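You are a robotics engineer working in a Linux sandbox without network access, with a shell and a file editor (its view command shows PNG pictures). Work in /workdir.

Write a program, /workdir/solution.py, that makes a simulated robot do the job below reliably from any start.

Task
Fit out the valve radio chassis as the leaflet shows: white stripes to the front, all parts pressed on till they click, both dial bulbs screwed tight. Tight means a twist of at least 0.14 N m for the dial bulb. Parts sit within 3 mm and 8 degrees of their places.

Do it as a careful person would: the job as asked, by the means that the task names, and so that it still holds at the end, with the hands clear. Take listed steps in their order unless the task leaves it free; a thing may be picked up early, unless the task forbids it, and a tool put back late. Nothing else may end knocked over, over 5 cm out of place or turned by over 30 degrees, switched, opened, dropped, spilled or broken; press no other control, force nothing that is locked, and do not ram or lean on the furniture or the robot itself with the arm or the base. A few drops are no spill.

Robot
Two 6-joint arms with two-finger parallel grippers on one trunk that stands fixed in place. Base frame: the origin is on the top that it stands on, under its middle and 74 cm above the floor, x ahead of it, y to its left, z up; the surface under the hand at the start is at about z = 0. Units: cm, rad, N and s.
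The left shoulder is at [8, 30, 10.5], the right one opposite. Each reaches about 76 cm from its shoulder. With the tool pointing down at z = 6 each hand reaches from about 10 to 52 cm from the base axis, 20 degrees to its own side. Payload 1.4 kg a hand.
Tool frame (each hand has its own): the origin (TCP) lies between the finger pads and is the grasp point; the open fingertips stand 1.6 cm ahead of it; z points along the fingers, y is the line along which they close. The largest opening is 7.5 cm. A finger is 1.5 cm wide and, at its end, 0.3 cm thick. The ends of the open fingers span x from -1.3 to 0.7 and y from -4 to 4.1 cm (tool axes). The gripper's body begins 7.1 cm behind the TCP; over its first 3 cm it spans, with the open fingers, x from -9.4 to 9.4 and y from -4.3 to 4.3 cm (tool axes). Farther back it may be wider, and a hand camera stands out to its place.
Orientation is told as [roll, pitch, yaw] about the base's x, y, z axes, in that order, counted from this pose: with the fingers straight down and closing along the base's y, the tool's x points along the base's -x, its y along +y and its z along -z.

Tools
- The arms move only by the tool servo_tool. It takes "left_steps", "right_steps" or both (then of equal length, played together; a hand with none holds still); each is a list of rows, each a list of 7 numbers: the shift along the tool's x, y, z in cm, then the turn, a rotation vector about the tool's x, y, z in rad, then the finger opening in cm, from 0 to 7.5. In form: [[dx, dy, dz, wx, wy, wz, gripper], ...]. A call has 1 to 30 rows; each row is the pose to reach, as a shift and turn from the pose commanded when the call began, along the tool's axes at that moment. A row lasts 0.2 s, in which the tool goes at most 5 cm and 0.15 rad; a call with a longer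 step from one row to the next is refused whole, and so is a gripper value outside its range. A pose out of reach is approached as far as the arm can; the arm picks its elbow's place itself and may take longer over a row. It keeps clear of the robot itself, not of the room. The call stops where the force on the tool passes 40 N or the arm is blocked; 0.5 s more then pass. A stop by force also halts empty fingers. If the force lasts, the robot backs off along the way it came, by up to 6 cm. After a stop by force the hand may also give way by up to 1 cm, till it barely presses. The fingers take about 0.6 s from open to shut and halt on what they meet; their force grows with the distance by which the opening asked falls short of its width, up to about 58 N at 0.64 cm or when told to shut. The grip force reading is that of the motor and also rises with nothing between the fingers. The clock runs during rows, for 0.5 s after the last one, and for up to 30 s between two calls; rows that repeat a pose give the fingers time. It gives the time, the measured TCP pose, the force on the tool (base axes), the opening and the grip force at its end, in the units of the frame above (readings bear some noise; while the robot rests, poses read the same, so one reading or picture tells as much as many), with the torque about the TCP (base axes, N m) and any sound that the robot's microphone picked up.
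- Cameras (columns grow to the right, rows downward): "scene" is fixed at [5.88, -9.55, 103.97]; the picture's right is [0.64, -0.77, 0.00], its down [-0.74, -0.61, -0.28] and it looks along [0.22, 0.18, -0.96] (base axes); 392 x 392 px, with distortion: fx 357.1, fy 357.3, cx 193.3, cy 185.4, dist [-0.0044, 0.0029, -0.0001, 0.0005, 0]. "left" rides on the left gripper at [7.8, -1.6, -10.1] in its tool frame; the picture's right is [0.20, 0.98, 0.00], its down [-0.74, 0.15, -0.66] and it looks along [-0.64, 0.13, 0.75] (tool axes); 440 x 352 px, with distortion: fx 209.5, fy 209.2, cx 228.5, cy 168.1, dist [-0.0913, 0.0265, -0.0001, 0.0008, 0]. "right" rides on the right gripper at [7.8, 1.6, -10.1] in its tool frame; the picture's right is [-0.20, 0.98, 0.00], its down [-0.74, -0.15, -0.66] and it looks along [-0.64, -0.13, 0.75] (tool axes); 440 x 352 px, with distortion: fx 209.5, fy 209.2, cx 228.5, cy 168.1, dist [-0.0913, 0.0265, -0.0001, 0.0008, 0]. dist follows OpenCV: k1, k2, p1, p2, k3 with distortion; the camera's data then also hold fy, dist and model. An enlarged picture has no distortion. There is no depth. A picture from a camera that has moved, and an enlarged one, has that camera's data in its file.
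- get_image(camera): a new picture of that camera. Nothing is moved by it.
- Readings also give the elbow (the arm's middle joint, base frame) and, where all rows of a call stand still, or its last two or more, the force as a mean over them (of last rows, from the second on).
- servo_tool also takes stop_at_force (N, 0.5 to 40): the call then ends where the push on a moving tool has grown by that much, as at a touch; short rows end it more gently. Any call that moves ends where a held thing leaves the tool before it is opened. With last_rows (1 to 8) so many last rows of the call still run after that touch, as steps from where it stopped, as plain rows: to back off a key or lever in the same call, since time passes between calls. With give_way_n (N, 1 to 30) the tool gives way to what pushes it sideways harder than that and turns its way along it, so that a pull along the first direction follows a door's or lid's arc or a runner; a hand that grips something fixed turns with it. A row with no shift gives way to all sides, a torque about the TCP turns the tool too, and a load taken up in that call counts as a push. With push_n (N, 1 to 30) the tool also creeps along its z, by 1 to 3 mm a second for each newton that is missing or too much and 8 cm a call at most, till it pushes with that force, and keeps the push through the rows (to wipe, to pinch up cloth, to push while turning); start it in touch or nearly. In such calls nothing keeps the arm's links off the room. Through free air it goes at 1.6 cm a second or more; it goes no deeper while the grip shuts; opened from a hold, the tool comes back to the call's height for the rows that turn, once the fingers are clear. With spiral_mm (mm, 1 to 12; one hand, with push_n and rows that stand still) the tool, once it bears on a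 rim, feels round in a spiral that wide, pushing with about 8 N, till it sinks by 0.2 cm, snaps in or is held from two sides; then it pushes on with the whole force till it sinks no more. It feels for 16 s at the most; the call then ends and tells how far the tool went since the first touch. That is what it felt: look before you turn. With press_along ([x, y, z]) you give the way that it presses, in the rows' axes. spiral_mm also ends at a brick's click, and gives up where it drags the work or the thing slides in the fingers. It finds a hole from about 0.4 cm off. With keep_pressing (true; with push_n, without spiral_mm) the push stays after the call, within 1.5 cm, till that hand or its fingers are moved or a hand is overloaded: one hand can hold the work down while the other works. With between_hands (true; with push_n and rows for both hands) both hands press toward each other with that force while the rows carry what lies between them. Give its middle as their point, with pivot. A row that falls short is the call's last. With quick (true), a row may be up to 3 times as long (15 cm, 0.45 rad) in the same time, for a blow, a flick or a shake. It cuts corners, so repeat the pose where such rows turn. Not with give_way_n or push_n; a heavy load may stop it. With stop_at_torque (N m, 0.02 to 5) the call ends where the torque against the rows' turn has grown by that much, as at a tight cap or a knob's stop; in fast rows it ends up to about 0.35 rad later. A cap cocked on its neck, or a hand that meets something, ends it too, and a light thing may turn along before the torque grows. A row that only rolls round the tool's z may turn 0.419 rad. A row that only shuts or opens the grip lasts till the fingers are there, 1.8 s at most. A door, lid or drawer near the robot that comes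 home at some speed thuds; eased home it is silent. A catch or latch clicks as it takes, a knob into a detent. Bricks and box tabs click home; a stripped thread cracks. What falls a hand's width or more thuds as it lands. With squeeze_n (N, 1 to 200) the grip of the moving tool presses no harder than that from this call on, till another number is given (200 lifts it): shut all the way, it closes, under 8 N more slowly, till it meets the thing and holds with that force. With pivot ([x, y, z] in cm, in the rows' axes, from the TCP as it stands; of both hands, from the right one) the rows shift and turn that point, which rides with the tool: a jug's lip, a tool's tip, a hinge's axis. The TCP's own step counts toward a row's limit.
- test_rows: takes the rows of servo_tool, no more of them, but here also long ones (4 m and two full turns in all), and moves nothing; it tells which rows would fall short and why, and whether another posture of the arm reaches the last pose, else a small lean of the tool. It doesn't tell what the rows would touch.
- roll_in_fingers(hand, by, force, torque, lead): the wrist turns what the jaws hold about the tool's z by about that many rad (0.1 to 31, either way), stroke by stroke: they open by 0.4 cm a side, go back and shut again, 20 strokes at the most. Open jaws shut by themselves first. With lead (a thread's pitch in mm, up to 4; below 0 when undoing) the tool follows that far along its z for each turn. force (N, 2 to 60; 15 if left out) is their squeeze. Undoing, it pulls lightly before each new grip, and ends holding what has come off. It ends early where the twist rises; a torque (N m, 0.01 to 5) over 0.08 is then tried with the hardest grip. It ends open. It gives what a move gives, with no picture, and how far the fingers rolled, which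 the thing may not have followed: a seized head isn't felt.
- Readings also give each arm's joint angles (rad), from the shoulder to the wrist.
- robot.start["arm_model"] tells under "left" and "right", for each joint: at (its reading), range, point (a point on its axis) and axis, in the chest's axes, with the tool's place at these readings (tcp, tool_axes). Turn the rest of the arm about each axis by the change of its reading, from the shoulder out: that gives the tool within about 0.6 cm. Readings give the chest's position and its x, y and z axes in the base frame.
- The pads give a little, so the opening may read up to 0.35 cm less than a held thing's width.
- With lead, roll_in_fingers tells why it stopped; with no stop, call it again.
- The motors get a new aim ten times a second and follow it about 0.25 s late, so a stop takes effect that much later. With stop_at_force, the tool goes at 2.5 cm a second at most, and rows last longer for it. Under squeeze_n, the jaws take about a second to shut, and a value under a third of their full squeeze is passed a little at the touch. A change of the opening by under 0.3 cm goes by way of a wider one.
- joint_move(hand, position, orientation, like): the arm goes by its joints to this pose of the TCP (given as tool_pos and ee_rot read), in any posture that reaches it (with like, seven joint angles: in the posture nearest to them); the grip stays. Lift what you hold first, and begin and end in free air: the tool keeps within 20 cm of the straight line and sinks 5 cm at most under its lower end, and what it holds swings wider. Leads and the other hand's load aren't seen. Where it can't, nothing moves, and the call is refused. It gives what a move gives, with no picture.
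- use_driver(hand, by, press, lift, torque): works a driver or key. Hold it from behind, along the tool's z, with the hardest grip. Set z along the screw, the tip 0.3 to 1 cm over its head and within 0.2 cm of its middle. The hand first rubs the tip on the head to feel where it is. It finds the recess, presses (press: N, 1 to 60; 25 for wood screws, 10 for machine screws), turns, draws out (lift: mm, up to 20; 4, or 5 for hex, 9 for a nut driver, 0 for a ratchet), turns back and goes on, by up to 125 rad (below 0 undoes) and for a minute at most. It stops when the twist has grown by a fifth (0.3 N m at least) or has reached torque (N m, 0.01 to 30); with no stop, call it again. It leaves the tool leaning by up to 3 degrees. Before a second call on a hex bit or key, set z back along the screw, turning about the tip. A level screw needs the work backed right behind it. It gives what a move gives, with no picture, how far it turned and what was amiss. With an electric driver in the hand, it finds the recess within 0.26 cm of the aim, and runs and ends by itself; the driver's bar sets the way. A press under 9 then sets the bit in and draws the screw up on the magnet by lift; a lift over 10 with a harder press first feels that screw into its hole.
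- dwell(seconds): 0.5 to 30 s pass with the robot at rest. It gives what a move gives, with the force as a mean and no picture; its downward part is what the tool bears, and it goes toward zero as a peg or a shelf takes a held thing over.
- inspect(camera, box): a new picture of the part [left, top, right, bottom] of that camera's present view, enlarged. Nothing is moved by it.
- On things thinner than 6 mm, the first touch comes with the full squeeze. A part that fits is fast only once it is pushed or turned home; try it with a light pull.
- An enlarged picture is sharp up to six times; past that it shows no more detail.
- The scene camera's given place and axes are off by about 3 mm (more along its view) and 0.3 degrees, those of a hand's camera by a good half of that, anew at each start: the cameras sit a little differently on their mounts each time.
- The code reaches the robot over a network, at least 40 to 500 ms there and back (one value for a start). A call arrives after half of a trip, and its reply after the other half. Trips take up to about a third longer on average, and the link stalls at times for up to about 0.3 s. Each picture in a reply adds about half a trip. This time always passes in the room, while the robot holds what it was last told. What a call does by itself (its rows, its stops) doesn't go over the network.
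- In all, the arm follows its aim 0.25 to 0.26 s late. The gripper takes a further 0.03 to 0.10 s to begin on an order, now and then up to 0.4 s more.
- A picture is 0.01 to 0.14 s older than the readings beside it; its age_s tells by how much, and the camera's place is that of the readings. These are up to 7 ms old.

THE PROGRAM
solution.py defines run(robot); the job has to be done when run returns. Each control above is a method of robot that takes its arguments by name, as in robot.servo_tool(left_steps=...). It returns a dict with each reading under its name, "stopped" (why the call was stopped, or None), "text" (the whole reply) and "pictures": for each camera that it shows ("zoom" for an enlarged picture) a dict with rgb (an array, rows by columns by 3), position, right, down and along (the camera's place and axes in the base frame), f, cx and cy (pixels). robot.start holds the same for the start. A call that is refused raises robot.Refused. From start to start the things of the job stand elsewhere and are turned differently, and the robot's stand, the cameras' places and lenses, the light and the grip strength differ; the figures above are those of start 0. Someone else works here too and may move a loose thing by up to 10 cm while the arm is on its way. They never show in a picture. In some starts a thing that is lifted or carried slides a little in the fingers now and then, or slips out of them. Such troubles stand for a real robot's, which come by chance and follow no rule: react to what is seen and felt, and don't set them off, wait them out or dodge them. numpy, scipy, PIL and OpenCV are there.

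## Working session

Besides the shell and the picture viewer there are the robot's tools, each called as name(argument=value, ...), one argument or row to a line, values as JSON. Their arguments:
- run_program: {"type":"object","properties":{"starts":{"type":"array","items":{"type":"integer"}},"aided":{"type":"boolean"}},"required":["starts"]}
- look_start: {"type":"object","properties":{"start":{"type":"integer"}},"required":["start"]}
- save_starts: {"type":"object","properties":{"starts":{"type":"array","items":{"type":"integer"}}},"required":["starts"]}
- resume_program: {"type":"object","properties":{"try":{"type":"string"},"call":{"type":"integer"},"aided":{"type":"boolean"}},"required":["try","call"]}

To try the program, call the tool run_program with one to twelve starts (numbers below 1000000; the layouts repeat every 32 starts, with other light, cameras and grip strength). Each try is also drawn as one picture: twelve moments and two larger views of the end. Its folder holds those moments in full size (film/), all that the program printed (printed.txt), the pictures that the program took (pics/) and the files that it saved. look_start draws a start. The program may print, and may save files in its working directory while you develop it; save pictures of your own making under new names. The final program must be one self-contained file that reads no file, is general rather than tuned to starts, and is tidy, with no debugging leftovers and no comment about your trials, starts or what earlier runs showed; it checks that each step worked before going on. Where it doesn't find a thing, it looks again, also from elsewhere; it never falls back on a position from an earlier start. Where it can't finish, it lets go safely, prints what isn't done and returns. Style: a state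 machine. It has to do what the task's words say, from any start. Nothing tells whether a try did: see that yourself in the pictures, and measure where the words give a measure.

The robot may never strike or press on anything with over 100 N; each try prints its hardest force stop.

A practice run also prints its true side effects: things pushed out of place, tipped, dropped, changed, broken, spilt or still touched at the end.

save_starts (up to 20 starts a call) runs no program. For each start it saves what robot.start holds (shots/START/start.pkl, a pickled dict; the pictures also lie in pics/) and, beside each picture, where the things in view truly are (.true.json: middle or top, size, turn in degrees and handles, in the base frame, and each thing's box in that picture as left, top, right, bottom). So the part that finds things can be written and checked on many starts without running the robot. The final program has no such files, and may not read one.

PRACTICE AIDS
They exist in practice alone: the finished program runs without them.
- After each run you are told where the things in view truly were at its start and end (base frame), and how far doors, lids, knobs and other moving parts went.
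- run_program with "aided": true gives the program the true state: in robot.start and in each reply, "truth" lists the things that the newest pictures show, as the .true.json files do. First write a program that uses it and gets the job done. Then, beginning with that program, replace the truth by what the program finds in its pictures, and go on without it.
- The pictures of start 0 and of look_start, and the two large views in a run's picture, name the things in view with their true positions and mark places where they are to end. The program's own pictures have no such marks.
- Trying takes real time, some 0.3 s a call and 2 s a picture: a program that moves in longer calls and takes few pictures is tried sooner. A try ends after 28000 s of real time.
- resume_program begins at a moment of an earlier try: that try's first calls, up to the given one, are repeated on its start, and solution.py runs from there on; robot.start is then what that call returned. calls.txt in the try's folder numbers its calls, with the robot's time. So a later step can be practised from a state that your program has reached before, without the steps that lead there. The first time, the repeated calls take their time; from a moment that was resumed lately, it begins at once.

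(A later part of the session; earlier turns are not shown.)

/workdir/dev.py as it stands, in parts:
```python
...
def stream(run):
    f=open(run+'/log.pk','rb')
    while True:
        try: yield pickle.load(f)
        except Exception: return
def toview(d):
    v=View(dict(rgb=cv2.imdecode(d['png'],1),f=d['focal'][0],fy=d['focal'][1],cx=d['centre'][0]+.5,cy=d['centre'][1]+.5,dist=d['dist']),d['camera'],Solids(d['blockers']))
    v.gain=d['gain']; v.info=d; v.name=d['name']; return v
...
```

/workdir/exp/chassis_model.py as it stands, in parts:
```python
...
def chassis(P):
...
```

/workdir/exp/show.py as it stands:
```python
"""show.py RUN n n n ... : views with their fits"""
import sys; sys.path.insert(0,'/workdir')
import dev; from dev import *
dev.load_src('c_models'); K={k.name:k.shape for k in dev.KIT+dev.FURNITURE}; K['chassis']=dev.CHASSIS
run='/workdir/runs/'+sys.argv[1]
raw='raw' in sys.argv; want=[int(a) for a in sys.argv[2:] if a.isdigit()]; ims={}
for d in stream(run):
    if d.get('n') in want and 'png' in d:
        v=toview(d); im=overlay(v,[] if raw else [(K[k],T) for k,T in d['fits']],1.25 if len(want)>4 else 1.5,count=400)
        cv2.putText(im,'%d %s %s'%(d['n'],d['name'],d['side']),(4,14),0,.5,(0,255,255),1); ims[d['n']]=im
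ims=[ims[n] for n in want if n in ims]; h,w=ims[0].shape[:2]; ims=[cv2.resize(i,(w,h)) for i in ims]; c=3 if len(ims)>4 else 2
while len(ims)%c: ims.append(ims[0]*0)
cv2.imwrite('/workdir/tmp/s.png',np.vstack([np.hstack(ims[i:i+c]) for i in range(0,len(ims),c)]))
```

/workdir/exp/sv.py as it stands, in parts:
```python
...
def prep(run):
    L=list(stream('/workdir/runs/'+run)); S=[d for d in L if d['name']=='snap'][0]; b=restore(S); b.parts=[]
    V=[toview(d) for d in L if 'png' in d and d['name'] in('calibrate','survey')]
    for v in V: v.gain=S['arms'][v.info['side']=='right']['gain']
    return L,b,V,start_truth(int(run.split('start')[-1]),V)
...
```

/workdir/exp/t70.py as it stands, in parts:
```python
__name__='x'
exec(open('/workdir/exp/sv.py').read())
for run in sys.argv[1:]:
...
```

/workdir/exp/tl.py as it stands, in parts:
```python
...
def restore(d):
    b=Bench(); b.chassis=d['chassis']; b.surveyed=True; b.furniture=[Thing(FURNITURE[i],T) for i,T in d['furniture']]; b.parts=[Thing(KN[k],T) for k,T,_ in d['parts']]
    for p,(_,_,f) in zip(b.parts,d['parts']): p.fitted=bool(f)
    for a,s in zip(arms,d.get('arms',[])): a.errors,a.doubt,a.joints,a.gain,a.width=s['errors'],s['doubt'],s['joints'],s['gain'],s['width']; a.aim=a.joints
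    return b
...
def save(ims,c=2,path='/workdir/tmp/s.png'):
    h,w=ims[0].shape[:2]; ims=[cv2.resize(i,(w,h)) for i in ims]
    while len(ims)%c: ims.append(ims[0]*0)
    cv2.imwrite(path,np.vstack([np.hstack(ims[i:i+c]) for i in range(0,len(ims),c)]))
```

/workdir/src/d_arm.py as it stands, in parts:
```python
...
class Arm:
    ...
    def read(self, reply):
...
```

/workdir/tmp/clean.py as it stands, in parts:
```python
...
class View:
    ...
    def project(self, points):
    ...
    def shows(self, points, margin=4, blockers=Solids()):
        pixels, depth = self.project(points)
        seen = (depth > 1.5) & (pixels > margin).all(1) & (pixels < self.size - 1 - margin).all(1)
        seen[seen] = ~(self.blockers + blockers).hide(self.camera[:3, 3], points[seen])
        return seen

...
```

run_program(
  starts=[1,3,5,6,13,15,16,17],
  aided=true,
)

```text
start 1: the program ran to its end; ended at 1467 s after 784 calls; force stops 0; side effects: vc plug volts on the floor; picture: runs/022_start1/film.png
truly, at the start (base frame, cm): valve radio chassis middle [30.4, 21.9, 4.4], turned -94.0 degrees; red valve middle [28.4, 51.0, 5.8], turned -70.0 degrees; red valve middle [28.4, 44.0, 5.8], turned -115.0 degrees; gold valve middle [34.8, 51.0, 5.8], turned -105.0 degrees; clear glass valve middle [34.8, 44.0, 6.2], turned -60.0 degrees; black valve middle [41.2, 51.0, 6.0], turned -120.0 degrees; green coil middle [48.5, -5.7, 3.1], turned -102.0 degrees; yellow coil middle [46.8, 12.0, 3.1], turned 55.0 degrees; purple coil middle [47.7, 19.7, 3.1], turned 148.0 degrees; screening can middle [47.6, 51.0, 5.6], turned -90.0 degrees; screening can middle [22.0, 51.0, 5.6], turned -90.0 degrees; screening can middle [22.0, 44.0, 5.6], turned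 -90.0 degrees; blue capacitor middle [5.1, 47.0, 1.5], turned -72.0 degrees; blue capacitor middle [55.0, 50.1, 1.5], turned 169.0 degrees; brown fluted knob middle [26.7, -2.2, 3.0], turned -174.0 degrees; brown fluted knob middle [14.9, -1.9, 3.0], turned 166.0 degrees
truly, at the end (base frame, cm): valve radio chassis middle [30.4, 21.9, 4.4], turned -94.0 degrees; red valve middle [28.4, 51.0, 5.8], turned -70.0 degrees; red valve middle [28.4, 44.0, 5.8], turned -115.0 degrees; gold valve middle [34.8, 51.0, 5.8], turned -105.0 degrees; clear glass valve middle [34.8, 44.0, 6.2], turned -60.0 degrees; black valve middle [41.2, 51.0, 6.0], turned -120.0 degrees; green coil middle [48.5, -5.7, 3.1], turned -102.0 degrees; yellow coil middle [46.8, 12.0, 3.1], turned 55.0 degrees; purple coil middle [47.7, 19.7, 3.1], turned 148.0 degrees; screening can middle [47.6, 51.0, 5.6], turned -90.0 degrees; screening can middle [22.0, 51.0, 5.6], turned -90.0 degrees; screening can middle [22.0, 44.0, 5.6], turned -90.0 degrees; blue capacitor middle [37.6, 22.5, 8.6], turned 73.0 degrees; blue capacitor middle [38.0, 28.7, 8.6], turned 30.0 degrees; brown fluted knob middle [26.7, -2.2, 3.0], turned -174.0 degrees; brown fluted knob middle [14.9, -1.9, 3.0], turned 166.0 degrees
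set_down: the orange block can't be brought over its place
set_down: the orange block can't be brought over its place
set_down: the cream block can't be brought over its place
set_down: the cream block can't be brought over its place
grip: the fingers don't have the cream block as they should
grip: the fingers don't have the cream block as they should
grip: the fingers don't have the cream block as they should
grip: the fingers don't have the cream block as they should
grip: the fingers don't have the cream block as they should
Not done: the cream block at (-7.3, -14.0) on the chassis.

start 3: the program ran to its end; ended at 1908 s after 883 calls; force stops 1, the hardest at 40 N; side effects: vc smoother on the floor; picture: runs/022_start3/film.png
truly, at the start (base frame, cm): valve radio chassis middle [28.5, 12.2, 4.4], turned -92.0 degrees; red valve middle [28.4, 41.0, 5.8], turned -70.0 degrees; red valve middle [28.4, 34.0, 5.8], turned -115.0 degrees; gold valve middle [34.8, 41.0, 5.8], turned -105.0 degrees; clear glass valve middle [34.8, 34.0, 6.2], turned -60.0 degrees; black valve middle [41.2, 41.0, 6.0], turned -120.0 degrees; green coil middle [47.6, -10.0, 3.6], turned -65.0 degrees; yellow coil middle [13.5, -2.8, 3.1], turned 95.0 degrees; purple coil middle [57.7, -16.5, 3.1], turned -90.0 degrees; screening can middle [47.6, 41.0, 5.6], turned -90.0 degrees; screening can middle [22.0, 41.0, 5.6], turned -90.0 degrees; screening can middle [45.0, 33.2, 5.6], turned -11.0 degrees; blue capacitor middle [46.1, 10.8, 1.5], turned 155.0 degrees; blue capacitor middle [57.5, 40.5, 1.5], turned -175.0 degrees; dial bulb middle [28.4, -10.0, 2.7], turned -90.0 degrees; dial bulb middle [28.4, -17.0, 2.7], turned -90.0 degrees
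truly, at the end (base frame, cm): valve radio chassis middle [28.5, 12.2, 4.4], turned -92.0 degrees; red valve middle [28.4, 41.0, 5.8], turned -70.0 degrees; red valve middle [28.4, 34.0, 5.8], turned -115.0 degrees; gold valve middle [34.8, 41.0, 5.8], turned -105.0 degrees; clear glass valve middle [34.8, 34.0, 6.2], turned -60.0 degrees; black valve middle [41.2, 41.0, 6.0], turned -120.0 degrees; green coil middle [47.7, -10.0, 3.6], turned -65.0 degrees; yellow coil middle [13.5, -2.8, 3.1], turned 95.0 degrees; purple coil middle [57.7, -16.5, 3.1], turned -90.0 degrees; screening can middle [47.6, 41.0, 5.6], turned -90.0 degrees; screening can middle [22.0, 41.0, 5.6], turned -90.0 degrees; screening can middle [45.0, 33.2, 5.6], turned -11.0 degrees; blue capacitor middle [35.7, 13.0, 8.6], turned -17.0 degrees; dial bulb middle [21.5, 22.0, 6.5], turned 56.0 degrees; dial bulb middle [20.9, 2.8, 6.5], turned -50.0 degrees; brown fluted knob middle [43.8, 25.8, 1.0], turned -60.0 degrees
carry: stopped in row 27 (left hand): the force on the tool passed its limit at 40 N (the readings are from after the stop); the commanded pose is now the measured one
set_down: the orange block can't be brought over its place
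Not done: the orange block at (-7.3, 14.0) on the chassis.
Not done: the capacitor at (7.2, 7.2) on the chassis.

start 5: the program ran to its end; ended at 1673 s after 785 calls; force stops 0; side effects: vc smoother on the floor; picture: runs/022_start5/film.png
truly, at the start (base frame, cm): valve radio chassis middle [30.0, 12.0, 4.4], turned -90.0 degrees; red valve middle [27.0, 40.7, 5.8], turned -71.0 degrees; red valve middle [26.9, 33.7, 5.8], turned -116.0 degrees; gold valve middle [33.4, 40.7, 5.8], turned -106.0 degrees; clear glass valve middle [33.3, 33.7, 6.2], turned -61.0 degrees; black valve middle [39.8, 40.6, 6.0], turned -121.0 degrees; green coil middle [45.1, -3.3, 3.1], turned 108.0 degrees; yellow coil middle [61.1, -17.1, 3.1], turned 55.0 degrees; purple coil middle [47.4, 5.5, 3.1], turned 80.0 degrees; screening can middle [46.2, 40.5, 5.6], turned -91.0 degrees; screening can middle [20.6, 40.8, 5.6], turned -91.0 degrees; screening can middle [20.5, 33.8, 5.6], turned -91.0 degrees; blue capacitor middle [55.0, 37.6, 1.5], turned -141.0 degrees; blue capacitor middle [46.8, 13.8, 1.5], turned -123.0 degrees; dial bulb middle [26.4, -11.6, 2.7], turned -85.0 degrees; dial bulb middle [27.0, -18.6, 2.7], turned -85.0 degrees
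truly, at the end (base frame, cm): valve radio chassis middle [30.0, 12.0, 4.4], turned -90.0 degrees; red valve middle [27.0, 40.7, 5.8], turned -71.0 degrees; red valve middle [26.9, 33.7, 5.8], turned -116.0 degrees; gold valve middle [33.4, 40.7, 5.8], turned -106.0 degrees; clear glass valve middle [33.3, 33.7, 6.2], turned -61.0 degrees; black valve middle [39.8, 40.6, 6.0], turned -121.0 degrees; green coil middle [45.1, -3.3, 3.1], turned 108.0 degrees; yellow coil middle [61.1, -17.1, 3.1], turned 55.0 degrees; purple coil middle [47.4, 5.5, 3.1], turned 80.0 degrees; screening can middle [46.2, 40.5, 5.6], turned -91.0 degrees; screening can middle [20.6, 40.8, 5.6], turned -91.0 degrees; screening can middle [20.5, 33.8, 5.6], turned -91.0 degrees; blue capacitor middle [37.2, 13.0, 8.6], turned 146.0 degrees; blue capacitor middle [-2.9, 106.1, -72.5], turned 1.0 degrees; dial bulb middle [22.7, 21.6, 6.5], turned -154.0 degrees; dial bulb middle [22.7, 2.4, 6.5], turned -45.0 degrees
approach: no way to take hold of the orange block
approach: no way to take hold of the orange block
approach: no way to take hold of the orange block
approach: no way to take hold of the orange block
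approach: no way to take hold of the orange block
approach: no way to take hold of the orange block
Not done: the orange block at (-7.3, 14.0) on the chassis.
Not done: the cream block at (-7.3, -14.0) on the chassis.
Not done: the capacitor at (7.2, 7.2) on the chassis.

start 6: the program ran to its end; ended at 1254 s after 607 calls; force stops 0; side effects: vc smoother is still touched; vc chassis is still touched; picture: runs/022_start6/film.png
truly, at the start (base frame, cm): valve radio chassis middle [25.0, 32.0, 4.4], turned -90.0 degrees; red valve middle [22.6, 62.1, 5.8], turned -70.0 degrees; red valve middle [22.7, 55.1, 5.8], turned -115.0 degrees; gold valve middle [29.0, 62.1, 5.8], turned -105.0 degrees; clear glass valve middle [29.1, 55.1, 6.2], turned -60.0 degrees; black valve middle [35.4, 62.2, 6.0], turned -120.0 degrees; green coil middle [39.7, 30.0, 3.1], turned -44.0 degrees; yellow coil middle [42.2, 22.3, 3.1], turned 58.0 degrees; purple coil middle [1.9, 17.2, 3.1], turned 148.0 degrees; screening can middle [41.8, 62.2, 5.6], turned -90.0 degrees; screening can middle [16.2, 62.0, 5.6], turned -90.0 degrees; screening can middle [16.3, 55.0, 5.6], turned -90.0 degrees; blue capacitor middle [40.9, 38.2, 1.5], turned 43.0 degrees; blue capacitor middle [42.2, 47.3, 1.5], turned 2.0 degrees; brown fluted knob middle [18.2, 8.3, 3.0], turned -134.0 degrees; brown fluted knob middle [29.4, 1.9, 3.0], turned 10.0 degrees
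truly, at the end (base frame, cm): valve radio chassis middle [24.9, 32.0, 4.4], turned -90.0 degrees; red valve middle [22.6, 62.1, 5.8], turned -70.0 degrees; red valve middle [22.7, 55.1, 5.8], turned -115.0 degrees; gold valve middle [29.0, 62.1, 5.8], turned -105.0 degrees; clear glass valve middle [29.1, 55.1, 6.2], turned -60.0 degrees; black valve middle [35.4, 62.2, 6.0], turned -120.0 degrees; green coil middle [39.7, 30.0, 3.1], turned -44.0 degrees; yellow coil middle [42.2, 22.3, 3.1], turned 58.0 degrees; purple coil middle [1.9, 17.2, 3.1], turned 148.0 degrees; screening can middle [41.8, 62.2, 5.6], turned -90.0 degrees; screening can middle [16.2, 62.0, 5.6], turned -90.0 degrees; screening can middle [16.3, 55.0, 5.6], turned -90.0 degrees; blue capacitor middle [32.1, 39.2, 8.6], turned 115.0 degrees; blue capacitor middle [32.3, 32.9, 8.6], turned 2.0 degrees; brown fluted knob middle [18.2, 8.3, 3.0], turned -134.0 degrees; brown fluted knob middle [29.4, 1.9, 3.0], turned 10.0 degrees
approach: no way to take hold of the orange block
approach: no way to take hold of the orange block
approach: no way to take hold of the orange block
approach: no way to take hold of the orange block
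approach: no way to take hold of the orange block
press: the arm fell short
press: the arm fell short
grip: the hand met something on its way down
press: the arm fell short
release: the arm fell short
recover: the arm fell short
recover: the arm fell short
recover: the arm fell short
recover: the arm fell short
recover: the arm fell short
finish: the arm fell short
Not done: the orange block at (-7.3, 14.0) on the chassis.

start 13: the program ran to its end; ended at 862 s after 362 calls; force stops 0; side effects: none; picture: runs/022_start13/film.png
truly, at the start (base frame, cm): valve radio chassis middle [30.2, 12.0, 4.4], turned -91.0 degrees; red valve middle [29.4, 41.4, 5.8], turned -73.0 degrees; red valve middle [29.1, 34.4, 5.8], turned -118.0 degrees; gold valve middle [35.8, 41.1, 5.8], turned -108.0 degrees; clear glass valve middle [35.4, 34.1, 6.2], turned -63.0 degrees; black valve middle [42.2, 40.8, 6.0], turned -123.0 degrees; green coil middle [46.5, -2.6, 3.1], turned -61.0 degrees; yellow coil middle [47.4, 5.4, 3.1], turned -75.0 degrees; purple coil middle [65.5, -15.9, 3.1], turned -154.0 degrees; screening can middle [48.6, 40.5, 5.6], turned -93.0 degrees; screening can middle [23.0, 41.7, 5.6], turned -93.0 degrees; screening can middle [22.7, 34.7, 5.6], turned -93.0 degrees; blue capacitor middle [8.2, 13.6, 1.5], turned 112.0 degrees; blue capacitor middle [48.6, 15.5, 1.5], turned -96.0 degrees; dial bulb middle [28.4, -10.0, 2.7], turned -90.0 degrees; dial bulb middle [28.4, -17.0, 2.7], turned -90.0 degrees
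truly, at the end (base frame, cm): valve radio chassis middle [30.2, 12.0, 4.4], turned -91.0 degrees; red valve middle [29.4, 41.4, 5.8], turned -73.0 degrees; red valve middle [29.1, 34.4, 5.8], turned -118.0 degrees; gold valve middle [35.8, 41.1, 5.8], turned -108.0 degrees; clear glass valve middle [35.4, 34.1, 6.2], turned -63.0 degrees; black valve middle [42.2, 40.8, 6.0], turned -123.0 degrees; green coil middle [46.5, -2.6, 3.1], turned -61.0 degrees; yellow coil middle [47.4, 5.4, 3.1], turned -75.0 degrees; purple coil middle [65.5, -15.9, 3.1], turned -154.0 degrees; screening can middle [48.6, 40.5, 5.6], turned -93.0 degrees; screening can middle [23.0, 41.7, 5.6], turned -93.0 degrees; screening can middle [22.7, 34.7, 5.6], turned -93.0 degrees; blue capacitor middle [8.2, 13.6, 1.5], turned 112.0 degrees; blue capacitor middle [48.6, 15.5, 1.5], turned -96.0 degrees; dial bulb middle [23.0, 21.7, 6.5], turned 41.0 degrees; dial bulb middle [22.7, 2.5, 6.5], turned -60.0 degrees
screw: stopped in row 25 (right hand): the held thing left the tool; the commanded pose is now the measured one
screw: stopped in row 14 (right hand): the held thing left the tool; the commanded pose is now the measured one
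approach: no way to take hold of the orange block
approach: no way to take hold of the orange block
approach: no way to take hold of the orange block
approach: no way to take hold of the orange block
approach: no way to take hold of the orange block
approach: no way to take hold of the orange block
approach: the arm fell short
inspect: no way to a place to look from
Not done: the orange block at (-7.3, 14.0) on the chassis.
Not done: the cream block at (-7.3, -14.0) on the chassis.
Not done: the capacitor at (7.2, 1.0) on the chassis.
Not done: the capacitor at (7.2, 7.2) on the chassis.

start 15: the program ran to its end; ended at 270 s after 98 calls; force stops 0; side effects: none; picture: runs/022_start15/film.png
truly, at the start (base frame, cm): valve radio chassis middle [23.3, 17.4, 4.4], turned -89.0 degrees; red valve middle [23.4, 46.0, 5.8], turned -70.0 degrees; red valve middle [23.4, 39.0, 5.8], turned -115.0 degrees; gold valve middle [29.8, 46.0, 5.8], turned -105.0 degrees; clear glass valve middle [29.8, 39.0, 6.2], turned -60.0 degrees; black valve middle [36.2, 46.0, 6.0], turned -120.0 degrees; green coil middle [4.6, -7.7, 3.1], turned -126.0 degrees; yellow coil middle [38.5, 3.0, 3.1], turned 120.0 degrees; purple coil middle [41.3, 17.3, 3.1], turned -138.0 degrees; screening can middle [42.6, 46.0, 5.6], turned -90.0 degrees; screening can middle [17.0, 46.0, 5.6], turned -90.0 degrees; screening can middle [17.0, 39.0, 5.6], turned -90.0 degrees; blue capacitor middle [5.9, 48.4, 1.5], turned -94.0 degrees; blue capacitor middle [41.9, 27.9, 1.5], turned 124.0 degrees; dial bulb middle [23.4, -5.0, 2.7], turned -90.0 degrees; dial bulb middle [23.4, -12.0, 2.7], turned -90.0 degrees
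truly, at the end (base frame, cm): valve radio chassis middle [23.3, 17.4, 4.4], turned -89.0 degrees; red valve middle [23.4, 46.0, 5.8], turned -70.0 degrees; red valve middle [23.4, 39.0, 5.8], turned -115.0 degrees; gold valve middle [29.8, 46.0, 5.8], turned -105.0 degrees; clear glass valve middle [29.8, 39.0, 6.2], turned -60.0 degrees; black valve middle [36.2, 46.0, 6.0], turned -120.0 degrees; yellow coil middle [38.5, 3.0, 3.1], turned 120.0 degrees; purple coil middle [41.3, 17.3, 3.1], turned -138.0 degrees; screening can middle [42.6, 46.0, 5.6], turned -90.0 degrees; screening can middle [17.0, 46.0, 5.6], turned -90.0 degrees; screening can middle [17.0, 39.0, 5.6], turned -90.0 degrees; blue capacitor middle [41.9, 27.9, 1.5], turned 124.0 degrees; dial bulb middle [15.9, 26.9, 7.1], turned -44.0 degrees; dial bulb middle [23.4, -12.0, 2.7], turned -90.0 degrees; brown fluted knob middle [18.0, -4.0, 3.0], turned -31.0 degrees; brown fluted knob middle [19.4, -10.3, 3.0], turned 37.0 degrees
screw: no room to turn the dial bulb
screw: no room to turn the dial bulb
screw: no room to turn the dial bulb
screw: no room to turn the dial bulb
screw: no room to turn the dial bulb
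screw: no room to turn the dial bulb
screw: no room to turn the dial bulb
screw: no room to turn the dial bulb
screw: no room to turn the dial bulb
screw: no room to turn the dial bulb
Not done: the dial bulb at (-7.3, 9.6) on the chassis.
Not done: the dial bulb at (-7.3, -9.6) on the chassis.
Not done: the orange block at (-7.3, 14.0) on the chassis.
Not done: the cream block at (-7.3, -14.0) on the chassis.
Not done: the capacitor at (7.2, 1.0) on the chassis.
Not done: the capacitor at (7.2, 7.2) on the chassis.

start 16: the program ran to its end; ended at 1706 s after 688 calls; force stops 0; side effects: vc plug fuse on the floor; picture: runs/022_start16/film.png
truly, at the start (base frame, cm): valve radio chassis middle [25.4, 12.4, 4.4], turned -92.0 degrees; red valve middle [28.4, 41.0, 5.8], turned -70.0 degrees; red valve middle [28.4, 34.0, 5.8], turned -115.0 degrees; gold valve middle [34.8, 41.0, 5.8], turned -105.0 degrees; clear glass valve middle [34.8, 34.0, 6.2], turned -60.0 degrees; black valve middle [41.2, 41.0, 6.0], turned -120.0 degrees; green coil middle [46.2, -0.5, 3.1], turned 42.0 degrees; yellow coil middle [13.2, -13.2, 3.1], turned 116.0 degrees; purple coil middle [48.5, 13.9, 3.1], turned -77.0 degrees; screening can middle [47.6, 41.0, 5.6], turned -90.0 degrees; screening can middle [22.0, 41.0, 5.6], turned -90.0 degrees; screening can middle [22.0, 34.0, 5.6], turned -90.0 degrees; blue capacitor middle [46.6, 25.3, 1.5], turned 91.0 degrees; blue capacitor middle [59.4, 39.3, 1.5], turned 65.0 degrees; dial bulb middle [29.2, -9.8, 2.7], turned -91.0 degrees; dial bulb middle [29.1, -16.8, 2.7], turned -91.0 degrees
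truly, at the end (base frame, cm): valve radio chassis middle [25.4, 12.4, 4.4], turned -92.0 degrees; red valve middle [28.4, 41.0, 5.8], turned -70.0 degrees; red valve middle [28.4, 34.0, 5.8], turned -115.0 degrees; gold valve middle [34.8, 41.0, 5.8], turned -105.0 degrees; clear glass valve middle [34.8, 34.0, 6.2], turned -60.0 degrees; black valve middle [41.2, 41.0, 6.0], turned -120.0 degrees; green coil middle [46.3, -0.5, 3.1], turned 42.0 degrees; screening can middle [47.6, 41.0, 5.6], turned -90.0 degrees; screening can middle [22.0, 41.0, 5.6], turned -90.0 degrees; screening can middle [22.0, 34.0, 5.6], turned -90.0 degrees; blue capacitor middle [59.4, 39.3, 1.5], turned 65.0 degrees; brown fluted knob middle [22.8, -9.7, 3.0], turned -91.0 degrees; brown fluted knob middle [37.5, -11.0, 3.0], turned 49.0 degrees; black fluted knob middle [45.5, -17.3, 3.0], turned 147.0 degrees; fuse plug middle [-4.5, 69.2, -73.2], turned 48.0 degrees; voltage plug middle [21.8, 48.0, 1.8], turned 1.0 degrees
screw: stopped in row 13 (right hand): the held thing left the tool; the commanded pose is now the measured one
screw: stopped in row 18 (right hand): the held thing left the tool; the commanded pose is now the measured one
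grip: the hand met something on its way down
grip: the fingers don't have the cream block as they should
grip: the fingers don't have the cream block as they should
grip: the fingers don't have the cream block as they should
grip: the fingers don't have the cream block as they should
grip: the fingers don't have the cream block as they should
grip: the fingers don't have the cream block as they should
approach: no way to take hold of the cream block
Not done: the orange block at (-7.3, 14.0) on the chassis.
Not done: the cream block at (-7.3, -14.0) on the chassis.
Not done: the capacitor at (7.2, 1.0) on the chassis.
Not done: the capacitor at (7.2, 7.2) on the chassis.

start 17: the program ran to its end; ended at 1831 s after 928 calls; force stops 0; side effects: none; picture: runs/022_start17/film.png
truly, at the start (base frame, cm): valve radio chassis middle [25.7, 21.6, 4.4], turned -88.0 degrees; red valve middle [24.4, 51.5, 5.8], turned -71.0 degrees; red valve middle [24.3, 44.5, 5.8], turned -116.0 degrees; gold valve middle [30.8, 51.3, 5.8], turned -106.0 degrees; clear glass valve middle [30.7, 44.3, 6.2], turned -61.0 degrees; black valve middle [37.2, 51.2, 6.0], turned -121.0 degrees; green coil middle [39.8, -12.3, 3.1], turned -81.0 degrees; yellow coil middle [47.1, 8.1, 3.1], turned -173.0 degrees; purple coil middle [46.0, 19.0, 3.1], turned 3.0 degrees; screening can middle [43.6, 51.1, 5.6], turned -91.0 degrees; screening can middle [18.0, 51.6, 5.6], turned -91.0 degrees; screening can middle [17.9, 44.6, 5.6], turned -91.0 degrees; blue capacitor middle [43.1, 30.9, 1.5], turned -4.0 degrees; blue capacitor middle [55.2, 49.8, 1.5], turned -22.0 degrees; dial bulb middle [28.4, 0.0, 2.7], turned -90.0 degrees; dial bulb middle [28.4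, -7.0, 2.7], turned -90.0 degrees
truly, at the end (base frame, cm): valve radio chassis middle [25.7, 21.6, 4.4], turned -88.0 degrees; red valve middle [24.4, 51.5, 5.8], turned -71.0 degrees; red valve middle [24.3, 44.5, 5.8], turned -116.0 degrees; gold valve middle [30.8, 51.4, 5.8], turned -106.0 degrees; clear glass valve middle [30.7, 44.4, 6.2], turned -61.0 degrees; black valve middle [37.2, 51.3, 6.0], turned -121.0 degrees; green coil middle [39.8, -12.3, 3.1], turned -81.0 degrees; yellow coil middle [47.1, 8.1, 3.1], turned -173.0 degrees; purple coil middle [46.0, 19.0, 3.1], turned 3.0 degrees; screening can middle [43.6, 51.2, 5.6], turned -91.0 degrees; screening can middle [18.0, 51.5, 5.6], turned -91.0 degrees; screening can middle [17.9, 44.5, 5.6], turned -91.0 degrees; blue capacitor middle [32.8, 22.8, 8.6], turned 137.0 degrees; blue capacitor middle [32.6, 29.1, 8.6], turned -88.0 degrees; dial bulb middle [18.0, 30.9, 6.5], turned 31.0 degrees; dial bulb middle [18.7, 11.7, 6.5], turned -30.0 degrees
set_down: the brown knob can't be brought over its place
insert: the cream block has slipped out
insert: the place for the capacitor doesn't show
Not done: the cream block at (-7.3, -14.0) on the chassis.
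```

```bash
cd /workdir; python exp/sum.py 022
```

```text
1: t1463 cpu175 done 5/6 73~ 47~
    ok  orange block @511 359s: iagd{ cant be brought over its place}Rd{ cant be brought over its place}Rd ia? iS iagd iar+gd iagnd iagnpX iagnp
    BAD cream block @876 402s: iagd{ cant be brought over its place}Rd{ cant be brought over its place}Rd iagd iSrM S iag{fingers dont have  as they should}R iag{fingers dont have  as they should}R iag{fingers dont have  as they should}R iag{fingers dont have  as they should}R iag{fingers d
    ok  capacitor @1278 97s: iagd iagnp
    ok  capacitor @1384 71s: iS iagnp
3: t1903 cpu276 done 4/6 88~ 53~ 58
    BAD orange block @537 690s: iiag{stopped in row 27 left hand: force}Rd iargrd{ cant be brought over its place}Rd iar!r!rgd iarrrgd iarrrgd iarrrgd iarrrgd iarrrgd iargd iarrrgd iarrrgd iarrrgd
    ok  cream block @1227 206s: irragd iagrd iagnd iagnp
    BAD capacitor @1506 397s: iagd iSM SM SM SrM F
5: t1664 cpu284 done 3/6 82~ 63~
    BAD orange block @552 112s: ia{no way to take hold of }R ia{no way to take hold of }R ia{no way to take hold of }R ia{no way to take hold of }R ia{no way to take hold of }R ia{no way to take hold of }R
    BAD cream block @664 520s: ia? iS iagd iagrd iagrd iagrd iagrd ir+agrd iagrd iragrd iragrd irragd
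    ok  capacitor @1184 147s: iagd iagd iagnp
    BAD capacitor @1339 325s: iSM SM SM SM F
6: t1249 cpu166 done 4/6 83~ 42~
    BAD orange block @558 194s: ia!g!d iagd iar+{no way to take hold of }R iar+{no way to take hold of }R iar+{no way to take hold of }R iar+{no way to take hold of }R iar+{no way to take hold of }R
    ok  cream block @752 300s: iagd iagn~~p{arm fell short}Rn~~p{arm fell short}Rd iag{hand met something on its way down}R iagnp
    ok  capacitor @1061 101s: iagd iagnp
    BAD capacitor @1170 79s: iagnp{arm fell short}R{arm fell short}R{arm fell short}R{arm fell short}R{arm fell short}R{arm fell short}R{arm fell short}F{arm fell short}
13: t862 cpu166 done 2/4 83~
    ok  dial bulb @347 197s: iagn~ w{stopped in row 25 right hand: held}R w{stopped in row 14 right hand: held}R w
    BAD orange block @592 106s: ia{no way to take hold of }R ia{no way to take hold of }R ia{no way to take hold of }R ia{no way to take hold of }R ia{no way to take hold of }R ia{no way to take hold of }R
    BAD cream block @698 164s: iagr+d iagrrrd iagd ia{arm fell short}R ir+{no way to a place to look from}R Fr
15: t266 cpu61 done 0/1 
    BAD dial bulb @169 97s: iagn~ w{no room to turn }R w{no room to turn }R w{no room to turn }R w{no room to turn }R w{no room to turn }R w{no room to turn }R w{no room to turn }R w{no room to turn }R w{no room to turn }R w{no room to turn }R F
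16: t1700 cpu242 done 2/4 91~
    ok  dial bulb @428 249s: iagn~ w{stopped in row 13 right hand: held}R w{stopped in row 18 right hand: held}R w
    BAD orange block @724 428s: iagd iSM SM S iSM SrrM
    BAD cream block @1152 548s: iagd iSM iag{hand met something on its way down}R iSM iag{fingers dont have  as they should}R iag{fingers dont have  as they should}R iag{fingers dont have  as they should}R iag{fingers dont have  as they should}R iag{fingers dont have  as they should}R iag{fi
17: t1828 cpu236 done 5/6 48~ 35 55
    ok  dial bulb @455 161s: iSM S iagn~ w
    BAD cream block @788 682s: iiagd{brown knob cant be brought over it}Rd iagd iarrgn{ has slipped out}RS iagrrrd iagd iagd iagnpX iagnpX iagnpX iagnpX iagnpX iagd
    ok  capacitor @1532 289s: iagnC{place for  doesnt show}Rn~d iSM Sr iS iagnp
```

```bash
cd /workdir && ./lg 022 3 1506 1580; echo ======; ./lg 022 5 1300 1380
```

```text
CHECK t1506 c735 v109
INSPECT t1506 c735 v109 capacitor
 ! 1510.7 ['stops so far: 1, the hardest at 40 N']
 best 0.49 n264 s1.0 view 111
 best 0.48 n254 s1.3 view 111
 sight_thing 0.49 n265 s0.0 view 111
 thing capacitor True [57.23 37.87 1.47] [96.34 89.64]
 plan capacitor cost 7.91 stops 324 555
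APPROACH t1511 c738 v111
 ! 1517.8 ['stops so far: 1, the hardest at 40 N']
 sight_thing 0.50 n289 s1.2 view 112
 thing capacitor True [57.41 37.77 1.47] [140.77 89.84]
 pick left 5733 of 2208 z [0.04 -0.01 -1. ]
GRIP t1518 c740 v112
 ! 1519.9 ['stops so far: 1, the hardest at 40 N']
 ! 1520.8 ['stops so far: 1, the hardest at 40 N']
 ! 1521.6 ['stops so far: 1, the hardest at 40 N']
 ! 1523.4 ['stops so far: 1, the hardest at 40 N']
 ! 1524.7 ['stops so far: 1, the hardest at 40 N']
 ! 1525.9 ['stops so far: 1, the hardest at 40 N']
 ! 1527.5 ['stops so far: 1, the hardest at 40 N']
 down [0.02 -0.01 0.06 -0.16 0.22 0.09] [4.5 1.1 2.4]
 ! 1529.0 ['stops so far: 1, the hardest at 40 N']
 grip (0.0,) 2.91
 ! 1532.2 ['stops so far: 1, the hardest at 40 N']
 lifted F [-3.8 -0.6 -2.4]
CARRY t1532 c749 v112
 ! 1539.2 ['stops so far: 1, the hardest at 40 N']
 ! 1542.2 ['stops so far: 1, the hardest at 40 N']
 goal False None [-4.57 49.21 1.5 ] [0.12 90. ] q [2. -0.13 2.22 1.01 -0.05 -1. ]
SET_DOWN t1542 c751 v112
 load [-0.12 -0.19 -0.04 0.13 0.2 0.33]
 ! 1544.9 ['stops so far: 1, the hardest at 40 N']
 ! 1545.7 ['stops so far: 1, the hardest at 40 N']
 ! 1546.5 ['stops so far: 1, the hardest at 40 N']
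 ! 1547.4 ['stops so far: 1, the hardest at 40 N']
 ! 1548.2 ['stops so far: 1, the hardest at 40 N']
 align [0.5] off [0.08 -0.17 0.32 -0.34 -0.24 0.12] F [0.5 -0.5 -1.8] w 2.91
 ! 1550.7 ['stops so far: 1, the hardest at 40 N']
 lower [-0.3 0.06] off [-0.11 -0.07 0.03 0.04 0.36 -0.1 ] F [-1.1 0.3 4.9] w 2.91
RELEASE t1551 c758 v113
 ! 1551.7 ['stops so far: 1, the hardest at 40 N']
 ! 1552.9 ['heard: thud', 'stops so far: 1, the hardest at 40 N']
 grip (3.81,) 3.79
 ! 1555.0 ['stops so far: 1, the hardest at 40 N']
 ! 1556.5 ['stops so far: 1, the hardest at 40 N']
 grip (7.5,) 7.48
INSPECT t1556 c762 v113 capacitor
 ! 1562.4 ['stops so far: 1, the hardest at 40 N']
 best 0.12 n296 s0.1 view 115
 best 0.13 n297 s0.2 view 115
 best 0.12 n294 s0.5 view 115
 best 0.14 n299 s0.2 view 115
 best 0.05 n291 s0.2 view 115
 ! 1568.5 ['stops so far: 1, the hardest at 40 N']
 best 0.11 n288 s0.1 view 117
 best 0.10 n280 s0.1 view 117
 best 0.12 n289 s0.3 view 117
 best 0.10 n286 s0.1 view 117
 best 0.03 n289 s0.1 view 117
SEARCH t1568 c768 v117
 ! 1575.4 ['stops so far: 1, the hardest at 40 N']
 ! 1580.0 ['stops so far: 1, the hardest at 40 N']
 ! 1587.5 ['stops so far: 1, the hardest at 40 N']
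 ! 1588.3 ['stops so far: 1, the hardest at 40 N']
 ! 1596.5 ['stops so far: 1, the hardest at 40 N']
 ! 1604.0 ['stops so far: 1, the hardest at 40 N']
 ! 1604.8 ['stops so far: 1, the hardest at 40 N']
 ! 1609.5 ['stops so far: 1, the hardest at 40 N']
 ! 1616.4 ['stops so far: 1, the hardest at 40 N']
 ! 1620.0 ['stops so far: 1, the hardest at 40 N']
 ! 1628.2 ['stops so far: 1, the hardest at 40 N']
 ! 1629.2 ['stops so far: 1, the hardest at 40 N']
 ! 1634.4 ['stops so far: 1, the hardest at 40 N']
 ! 1642.5 ['stops so far: 1, the hardest at 40 N']
 ! 1647.0 ['stops so far: 1, the hardest at 40 N']
 ! 1653.2 ['stops so far: 1, the hardest at 40 N']
 missing ['capacitor']
======
CARRY t1303 c641 v104
 goal True None [36.98 11.95 5.92] [44.99 0. ] q [-0.95 0.33 1.68 1.28 -0.78 1.34]
INSERT t1309 c643 v104
 load [0. 0. 0. 0. 0. 0.]
 align [1.75] off [-0.1 0.1 1.53 0.06 0.36 0.24] F [-1. 2.4 -1.5] w 2.89
 load [-0.01 0.01 0. -0.11 -0.09 -0.06]
 align [1.75] off [-0.06 0.06 1.6 0.08 0.26 0.1 ] F [0. -0.4 -0.8] w 2.89
 lower [0.85 0.04 1.5 ] off [-0.05 -0.12 0.85 -0.3 -0.08 -0.01] F [0. 0. 2.4] w 2.89
PRESS t1325 c656 v106
 ! 1331.2 ['heard: snap']
 pressed True off [-0.09 -0.17 -0.48 -0.6 0.7 0.07] F [0.35 -0.34 10.21] w 2.89
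RELEASE t1331 c659 v106
 grip (3.79,) 3.76
 grip (7.5,) 7.46
 DONE capacitor
CHECK t1339 c663 v106
INSPECT t1339 c663 v106 capacitor
 best 0.08 n292 s0.1 view 108
 best 0.07 n291 s0.2 view 108
 best 0.08 n292 s0.1 view 108
 best 0.07 n291 s0.3 view 108
 best 0.05 n290 s0.2 view 108
 best 0.07 n284 s0.1 view 110
 best 0.07 n291 s0.2 view 110
 best 0.07 n284 s0.2 view 110
 best 0.08 n289 s0.2 view 110
 best 0.06 n292 s0.1 view 110
SEARCH t1353 c670 v110
 missing ['capacitor']
```

```bash
cd /workdir && python exp/show.py 022_start3 113 114 116 121; grep -n "goal False" runs/022_start{1,5,16}/out.txt | cut -c1-140 | tail -32; grep -n thud runs/022_start*/out.txt
```

```text
runs/022_start1/out.txt:210:    goal False None [ 6.12 60.43  0.72] [164.5  90. ] q [ 1.33  0.1   2.01  0.98 -0.67 -1.52]
runs/022_start1/out.txt:217:    goal False None [ 6.15 60.68  0.72] [180.  90.] q [ 1.35  0.25  1.89  1.17 -0.69 -1.83]
runs/022_start1/out.txt:224:    goal False None [54.13 -4.24  1.09] [154.03  90.97] q [-0.69  1.02  0.67  0.87 -0.36 -0.51]
runs/022_start1/out.txt:288:    goal False None [ -3.18 -14.     0.72] [-0. 90.] q [ 1.91 -0.44  2.45  1.02 -0.33 -1.26]
runs/022_start1/out.txt:324:    goal False None [ -1.31 -14.24   0.72] [165.  90.] q [ 2.18 -0.24  2.33  1.05 -0.   -0.75]
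runs/022_start1/out.txt:354:    goal False board [28.77 -7.84  2.  ] [-1.51  0.03] q [ 1.03 -0.14  2.3   0.48  0.67  0.81]
runs/022_start1/out.txt:470:    goal False None [10.95 57.61  0.72] [165.  90.] q [1.28 0.04 2.04 1.02 0.01 1.55]
runs/022_start1/out.txt:477:    goal False None [ 4.29 60.92  0.72] [-15.  90.] q [ 1.77  0.24  1.82  1.07  0.06 -1.08]
runs/022_start1/out.txt:484:    goal False None [11.85 10.62  0.95] [-14.07  88.97] q [-1.47 -0.12  2.22  1.01 -0.02  0.78]
runs/022_start1/out.txt:514:    goal False None [-1.36 61.41  0.72] [-165.   90.] q [1.72 0.23 1.84 1.03 0.01 1.47]
runs/022_start1/out.txt:710:    goal False None [ 6.12 57.39  1.5 ] [161.65  90.  ] q [ 1.56 -0.    2.09  0.89 -0.39 -1.23]
runs/022_start5/out.txt:354:    goal False None [ 3.2  12.69  0.72] [-168.06   90.  ] q [-1.67 -0.46  2.45  1.    0.34  1.2 ]
runs/022_start5/out.txt:385:    goal False None [ 3.09 12.83  1.15] [-124.7    87.15] q [-2.3   0.18  2.17  1.23 -0.32  0.53]
runs/022_start5/out.txt:416:    goal False None [ 3.29 13.06  1.15] [-160.03   88.61] q [-2.33  0.32  2.11  1.31 -0.35  0.49]
runs/022_start5/out.txt:448:    goal False None [ 3.6  13.33  1.14] [-178.02   89.06] q [-2.3   0.2   2.18  1.25 -0.31  0.56]
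runs/022_start5/out.txt:479:    goal False None [ 3.87 13.51  1.19] [-51.73  90.27] q [-2.32  0.21  2.19  1.24 -0.33  0.55]
runs/022_start5/out.txt:515:    goal False None [ 4.29 13.77  1.2 ] [-21.33  91.05] q [-2.33  0.19  2.22  1.24 -0.35  0.56]
runs/022_start5/out.txt:547:    goal False None [ 4.58 13.94  1.24] [-52.98  90.79] q [-2.34  0.17  2.24  1.23 -0.35  0.55]
runs/022_start5/out.txt:579:    goal False None [ 4.89 14.06  0.86] [-61.48  90.78] q [-2.34  0.15  2.27  1.2  -0.37  0.55]
runs/022_start5/out.txt:613:    goal False None [ 5.21 14.07  1.1 ] [-153.81   84.03] q [-2.29  0.03  2.31  1.17 -0.32  0.64]
runs/022_start5/out.txt:648:    goal False None [ 5.52 14.21  0.99] [-163.04   83.8 ] q [-2.27  0.01  2.32  1.17 -0.31  0.67]
runs/022_start5/out.txt:678:    goal False None [-2.72 51.15  1.5 ] [-90.  90.] q [ 1.95 -0.14  2.24  1.    0.01  0.4 ]
runs/022_start5/out.txt:709:    goal False None [ 0.85 13.41  1.5 ] [-168.06   90.  ] q [-2.   -0.42  2.43  0.87  0.3   0.87]
runs/022_start16/out.txt:253:    goal False None [-2.18 51.27  0.72] [ 2.14 90.  ] q [ 2.04 -0.11  2.22  1.02 -0.06 -1.02]
runs/022_start16/out.txt:402:    goal False None [24.71 50.62  0.72] [180.  90.] q [ 0.68  0.1   1.96  1.06 -0.04  0.72]
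runs/022_start1/out.txt:525:      ! 1007.8 ['heard: thud, thud']
runs/022_start16/out.txt:261:      ! 784.8 ['heard: thud']
runs/022_start3/out.txt:1249:      ! 1552.9 ['heard: thud', 'stops so far: 1, the hardest at 40 N']
runs/022_start5/out.txt:685:      ! 1226.0 ['heard: thud, thud, thud']
```

View /workdir/tmp/s.png

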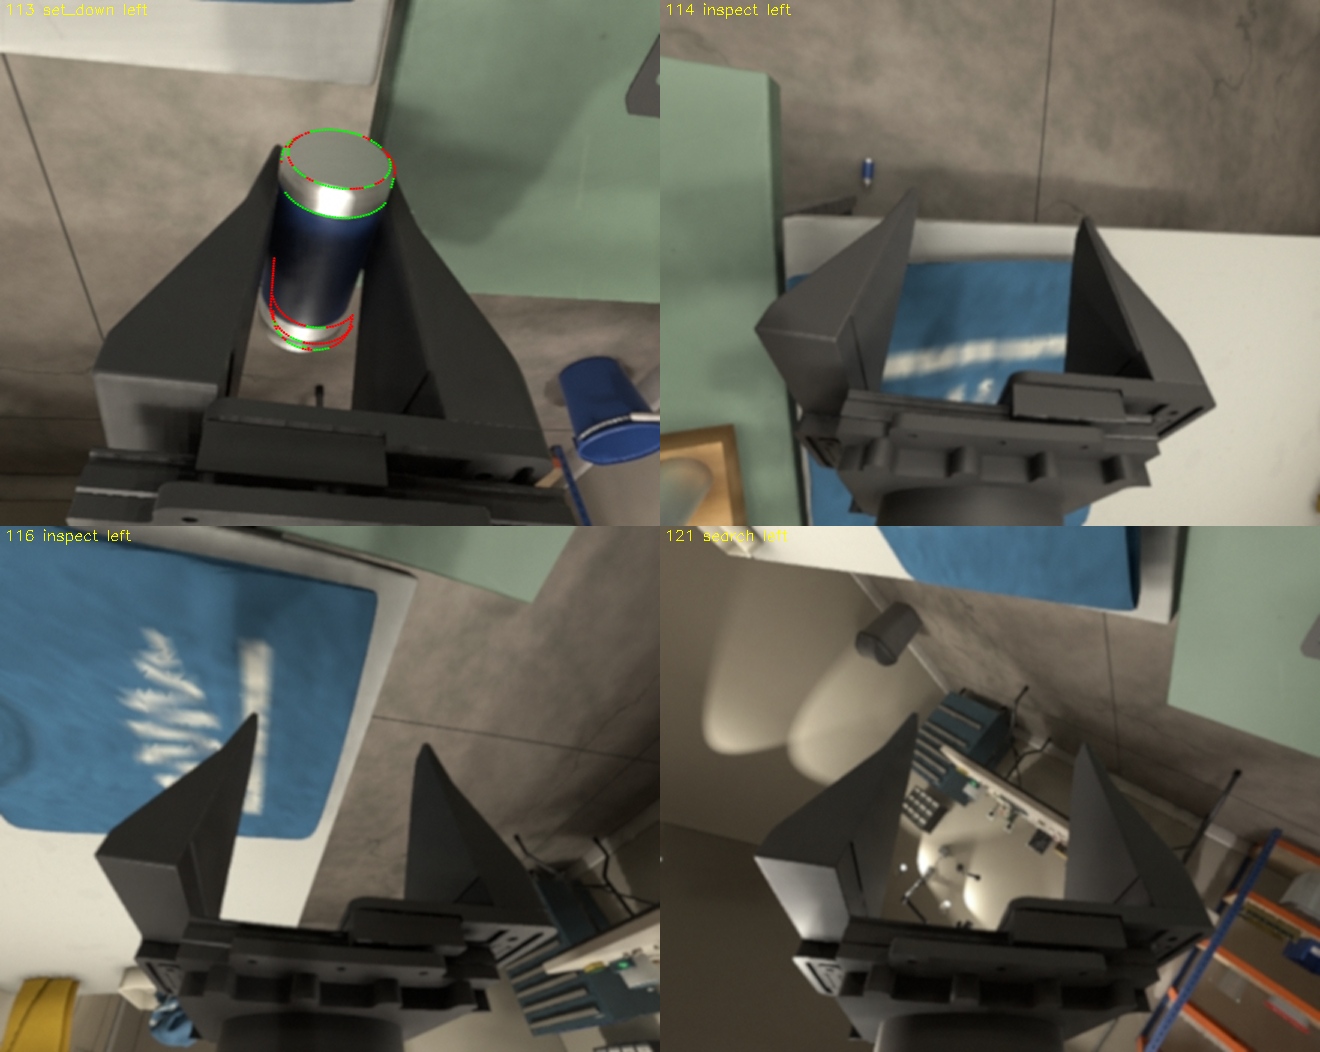

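```bash
cd /workdir && cat > exp/t71.py <<'EOF'
__name__='x'
exec(open('/workdir/exp/sv.py').read())
ims=[]
for run in sys.argv[1:]:
    L=list(stream('/workdir/runs/'+run)); S=[d for d in L if d['name']=='snap'][0]; b=restore(S)
    V=[toview(d) for d in L if 'png' in d and d['name'] in('calibrate','survey')]
    c=b.chassis[:3,3]; st=.3
    xs=np.arange(90,-25,-st); ys=np.arange(55,-100,-st)+c[1]
    P=np.stack(np.broadcast_arrays(xs[:,None],ys[None],0.),-1).reshape(-1,3)
    best=np.full(len(P),1e9); im=np.zeros((len(P),3),np.uint8)
    for v in V:
        ok=v.shows(P,2); d=np.linalg.norm(P-v.camera[:3,3],axis=1); k=ok&(d<best)
        px=np.rint(v.project(P[k])[0]).astype(int); im[k]=v.rgb[px[:,1],px[:,0]]; best[k]=d[k]
    im=np.ascontiguousarray(im.reshape(len(xs),len(ys),3)[...,::-1])
    for y in range(-90,60,10):
        u=int((55-y)/st); cv2.line(im,(u,0),(u,im.shape[0]),(0,0,255) if y in(40,0) else (90,90,90),1)
    for x in range(-20,90,10):
        u=int((90-x)/st); cv2.line(im,(0,u),(im.shape[1],u),(0,0,255) if x in(0,-10) else (90,90,90),1)
    cv2.putText(im,'%s c %.0f %.0f'%(run,c[0],c[1]),(5,15),0,.5,(0,255,255)); ims.append(im)
save(ims,3)
EOF
python exp/t71.py 022_start1 022_start3 022_start6 022_start15 022_start16 022_start17
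```

```text
(no output)
```

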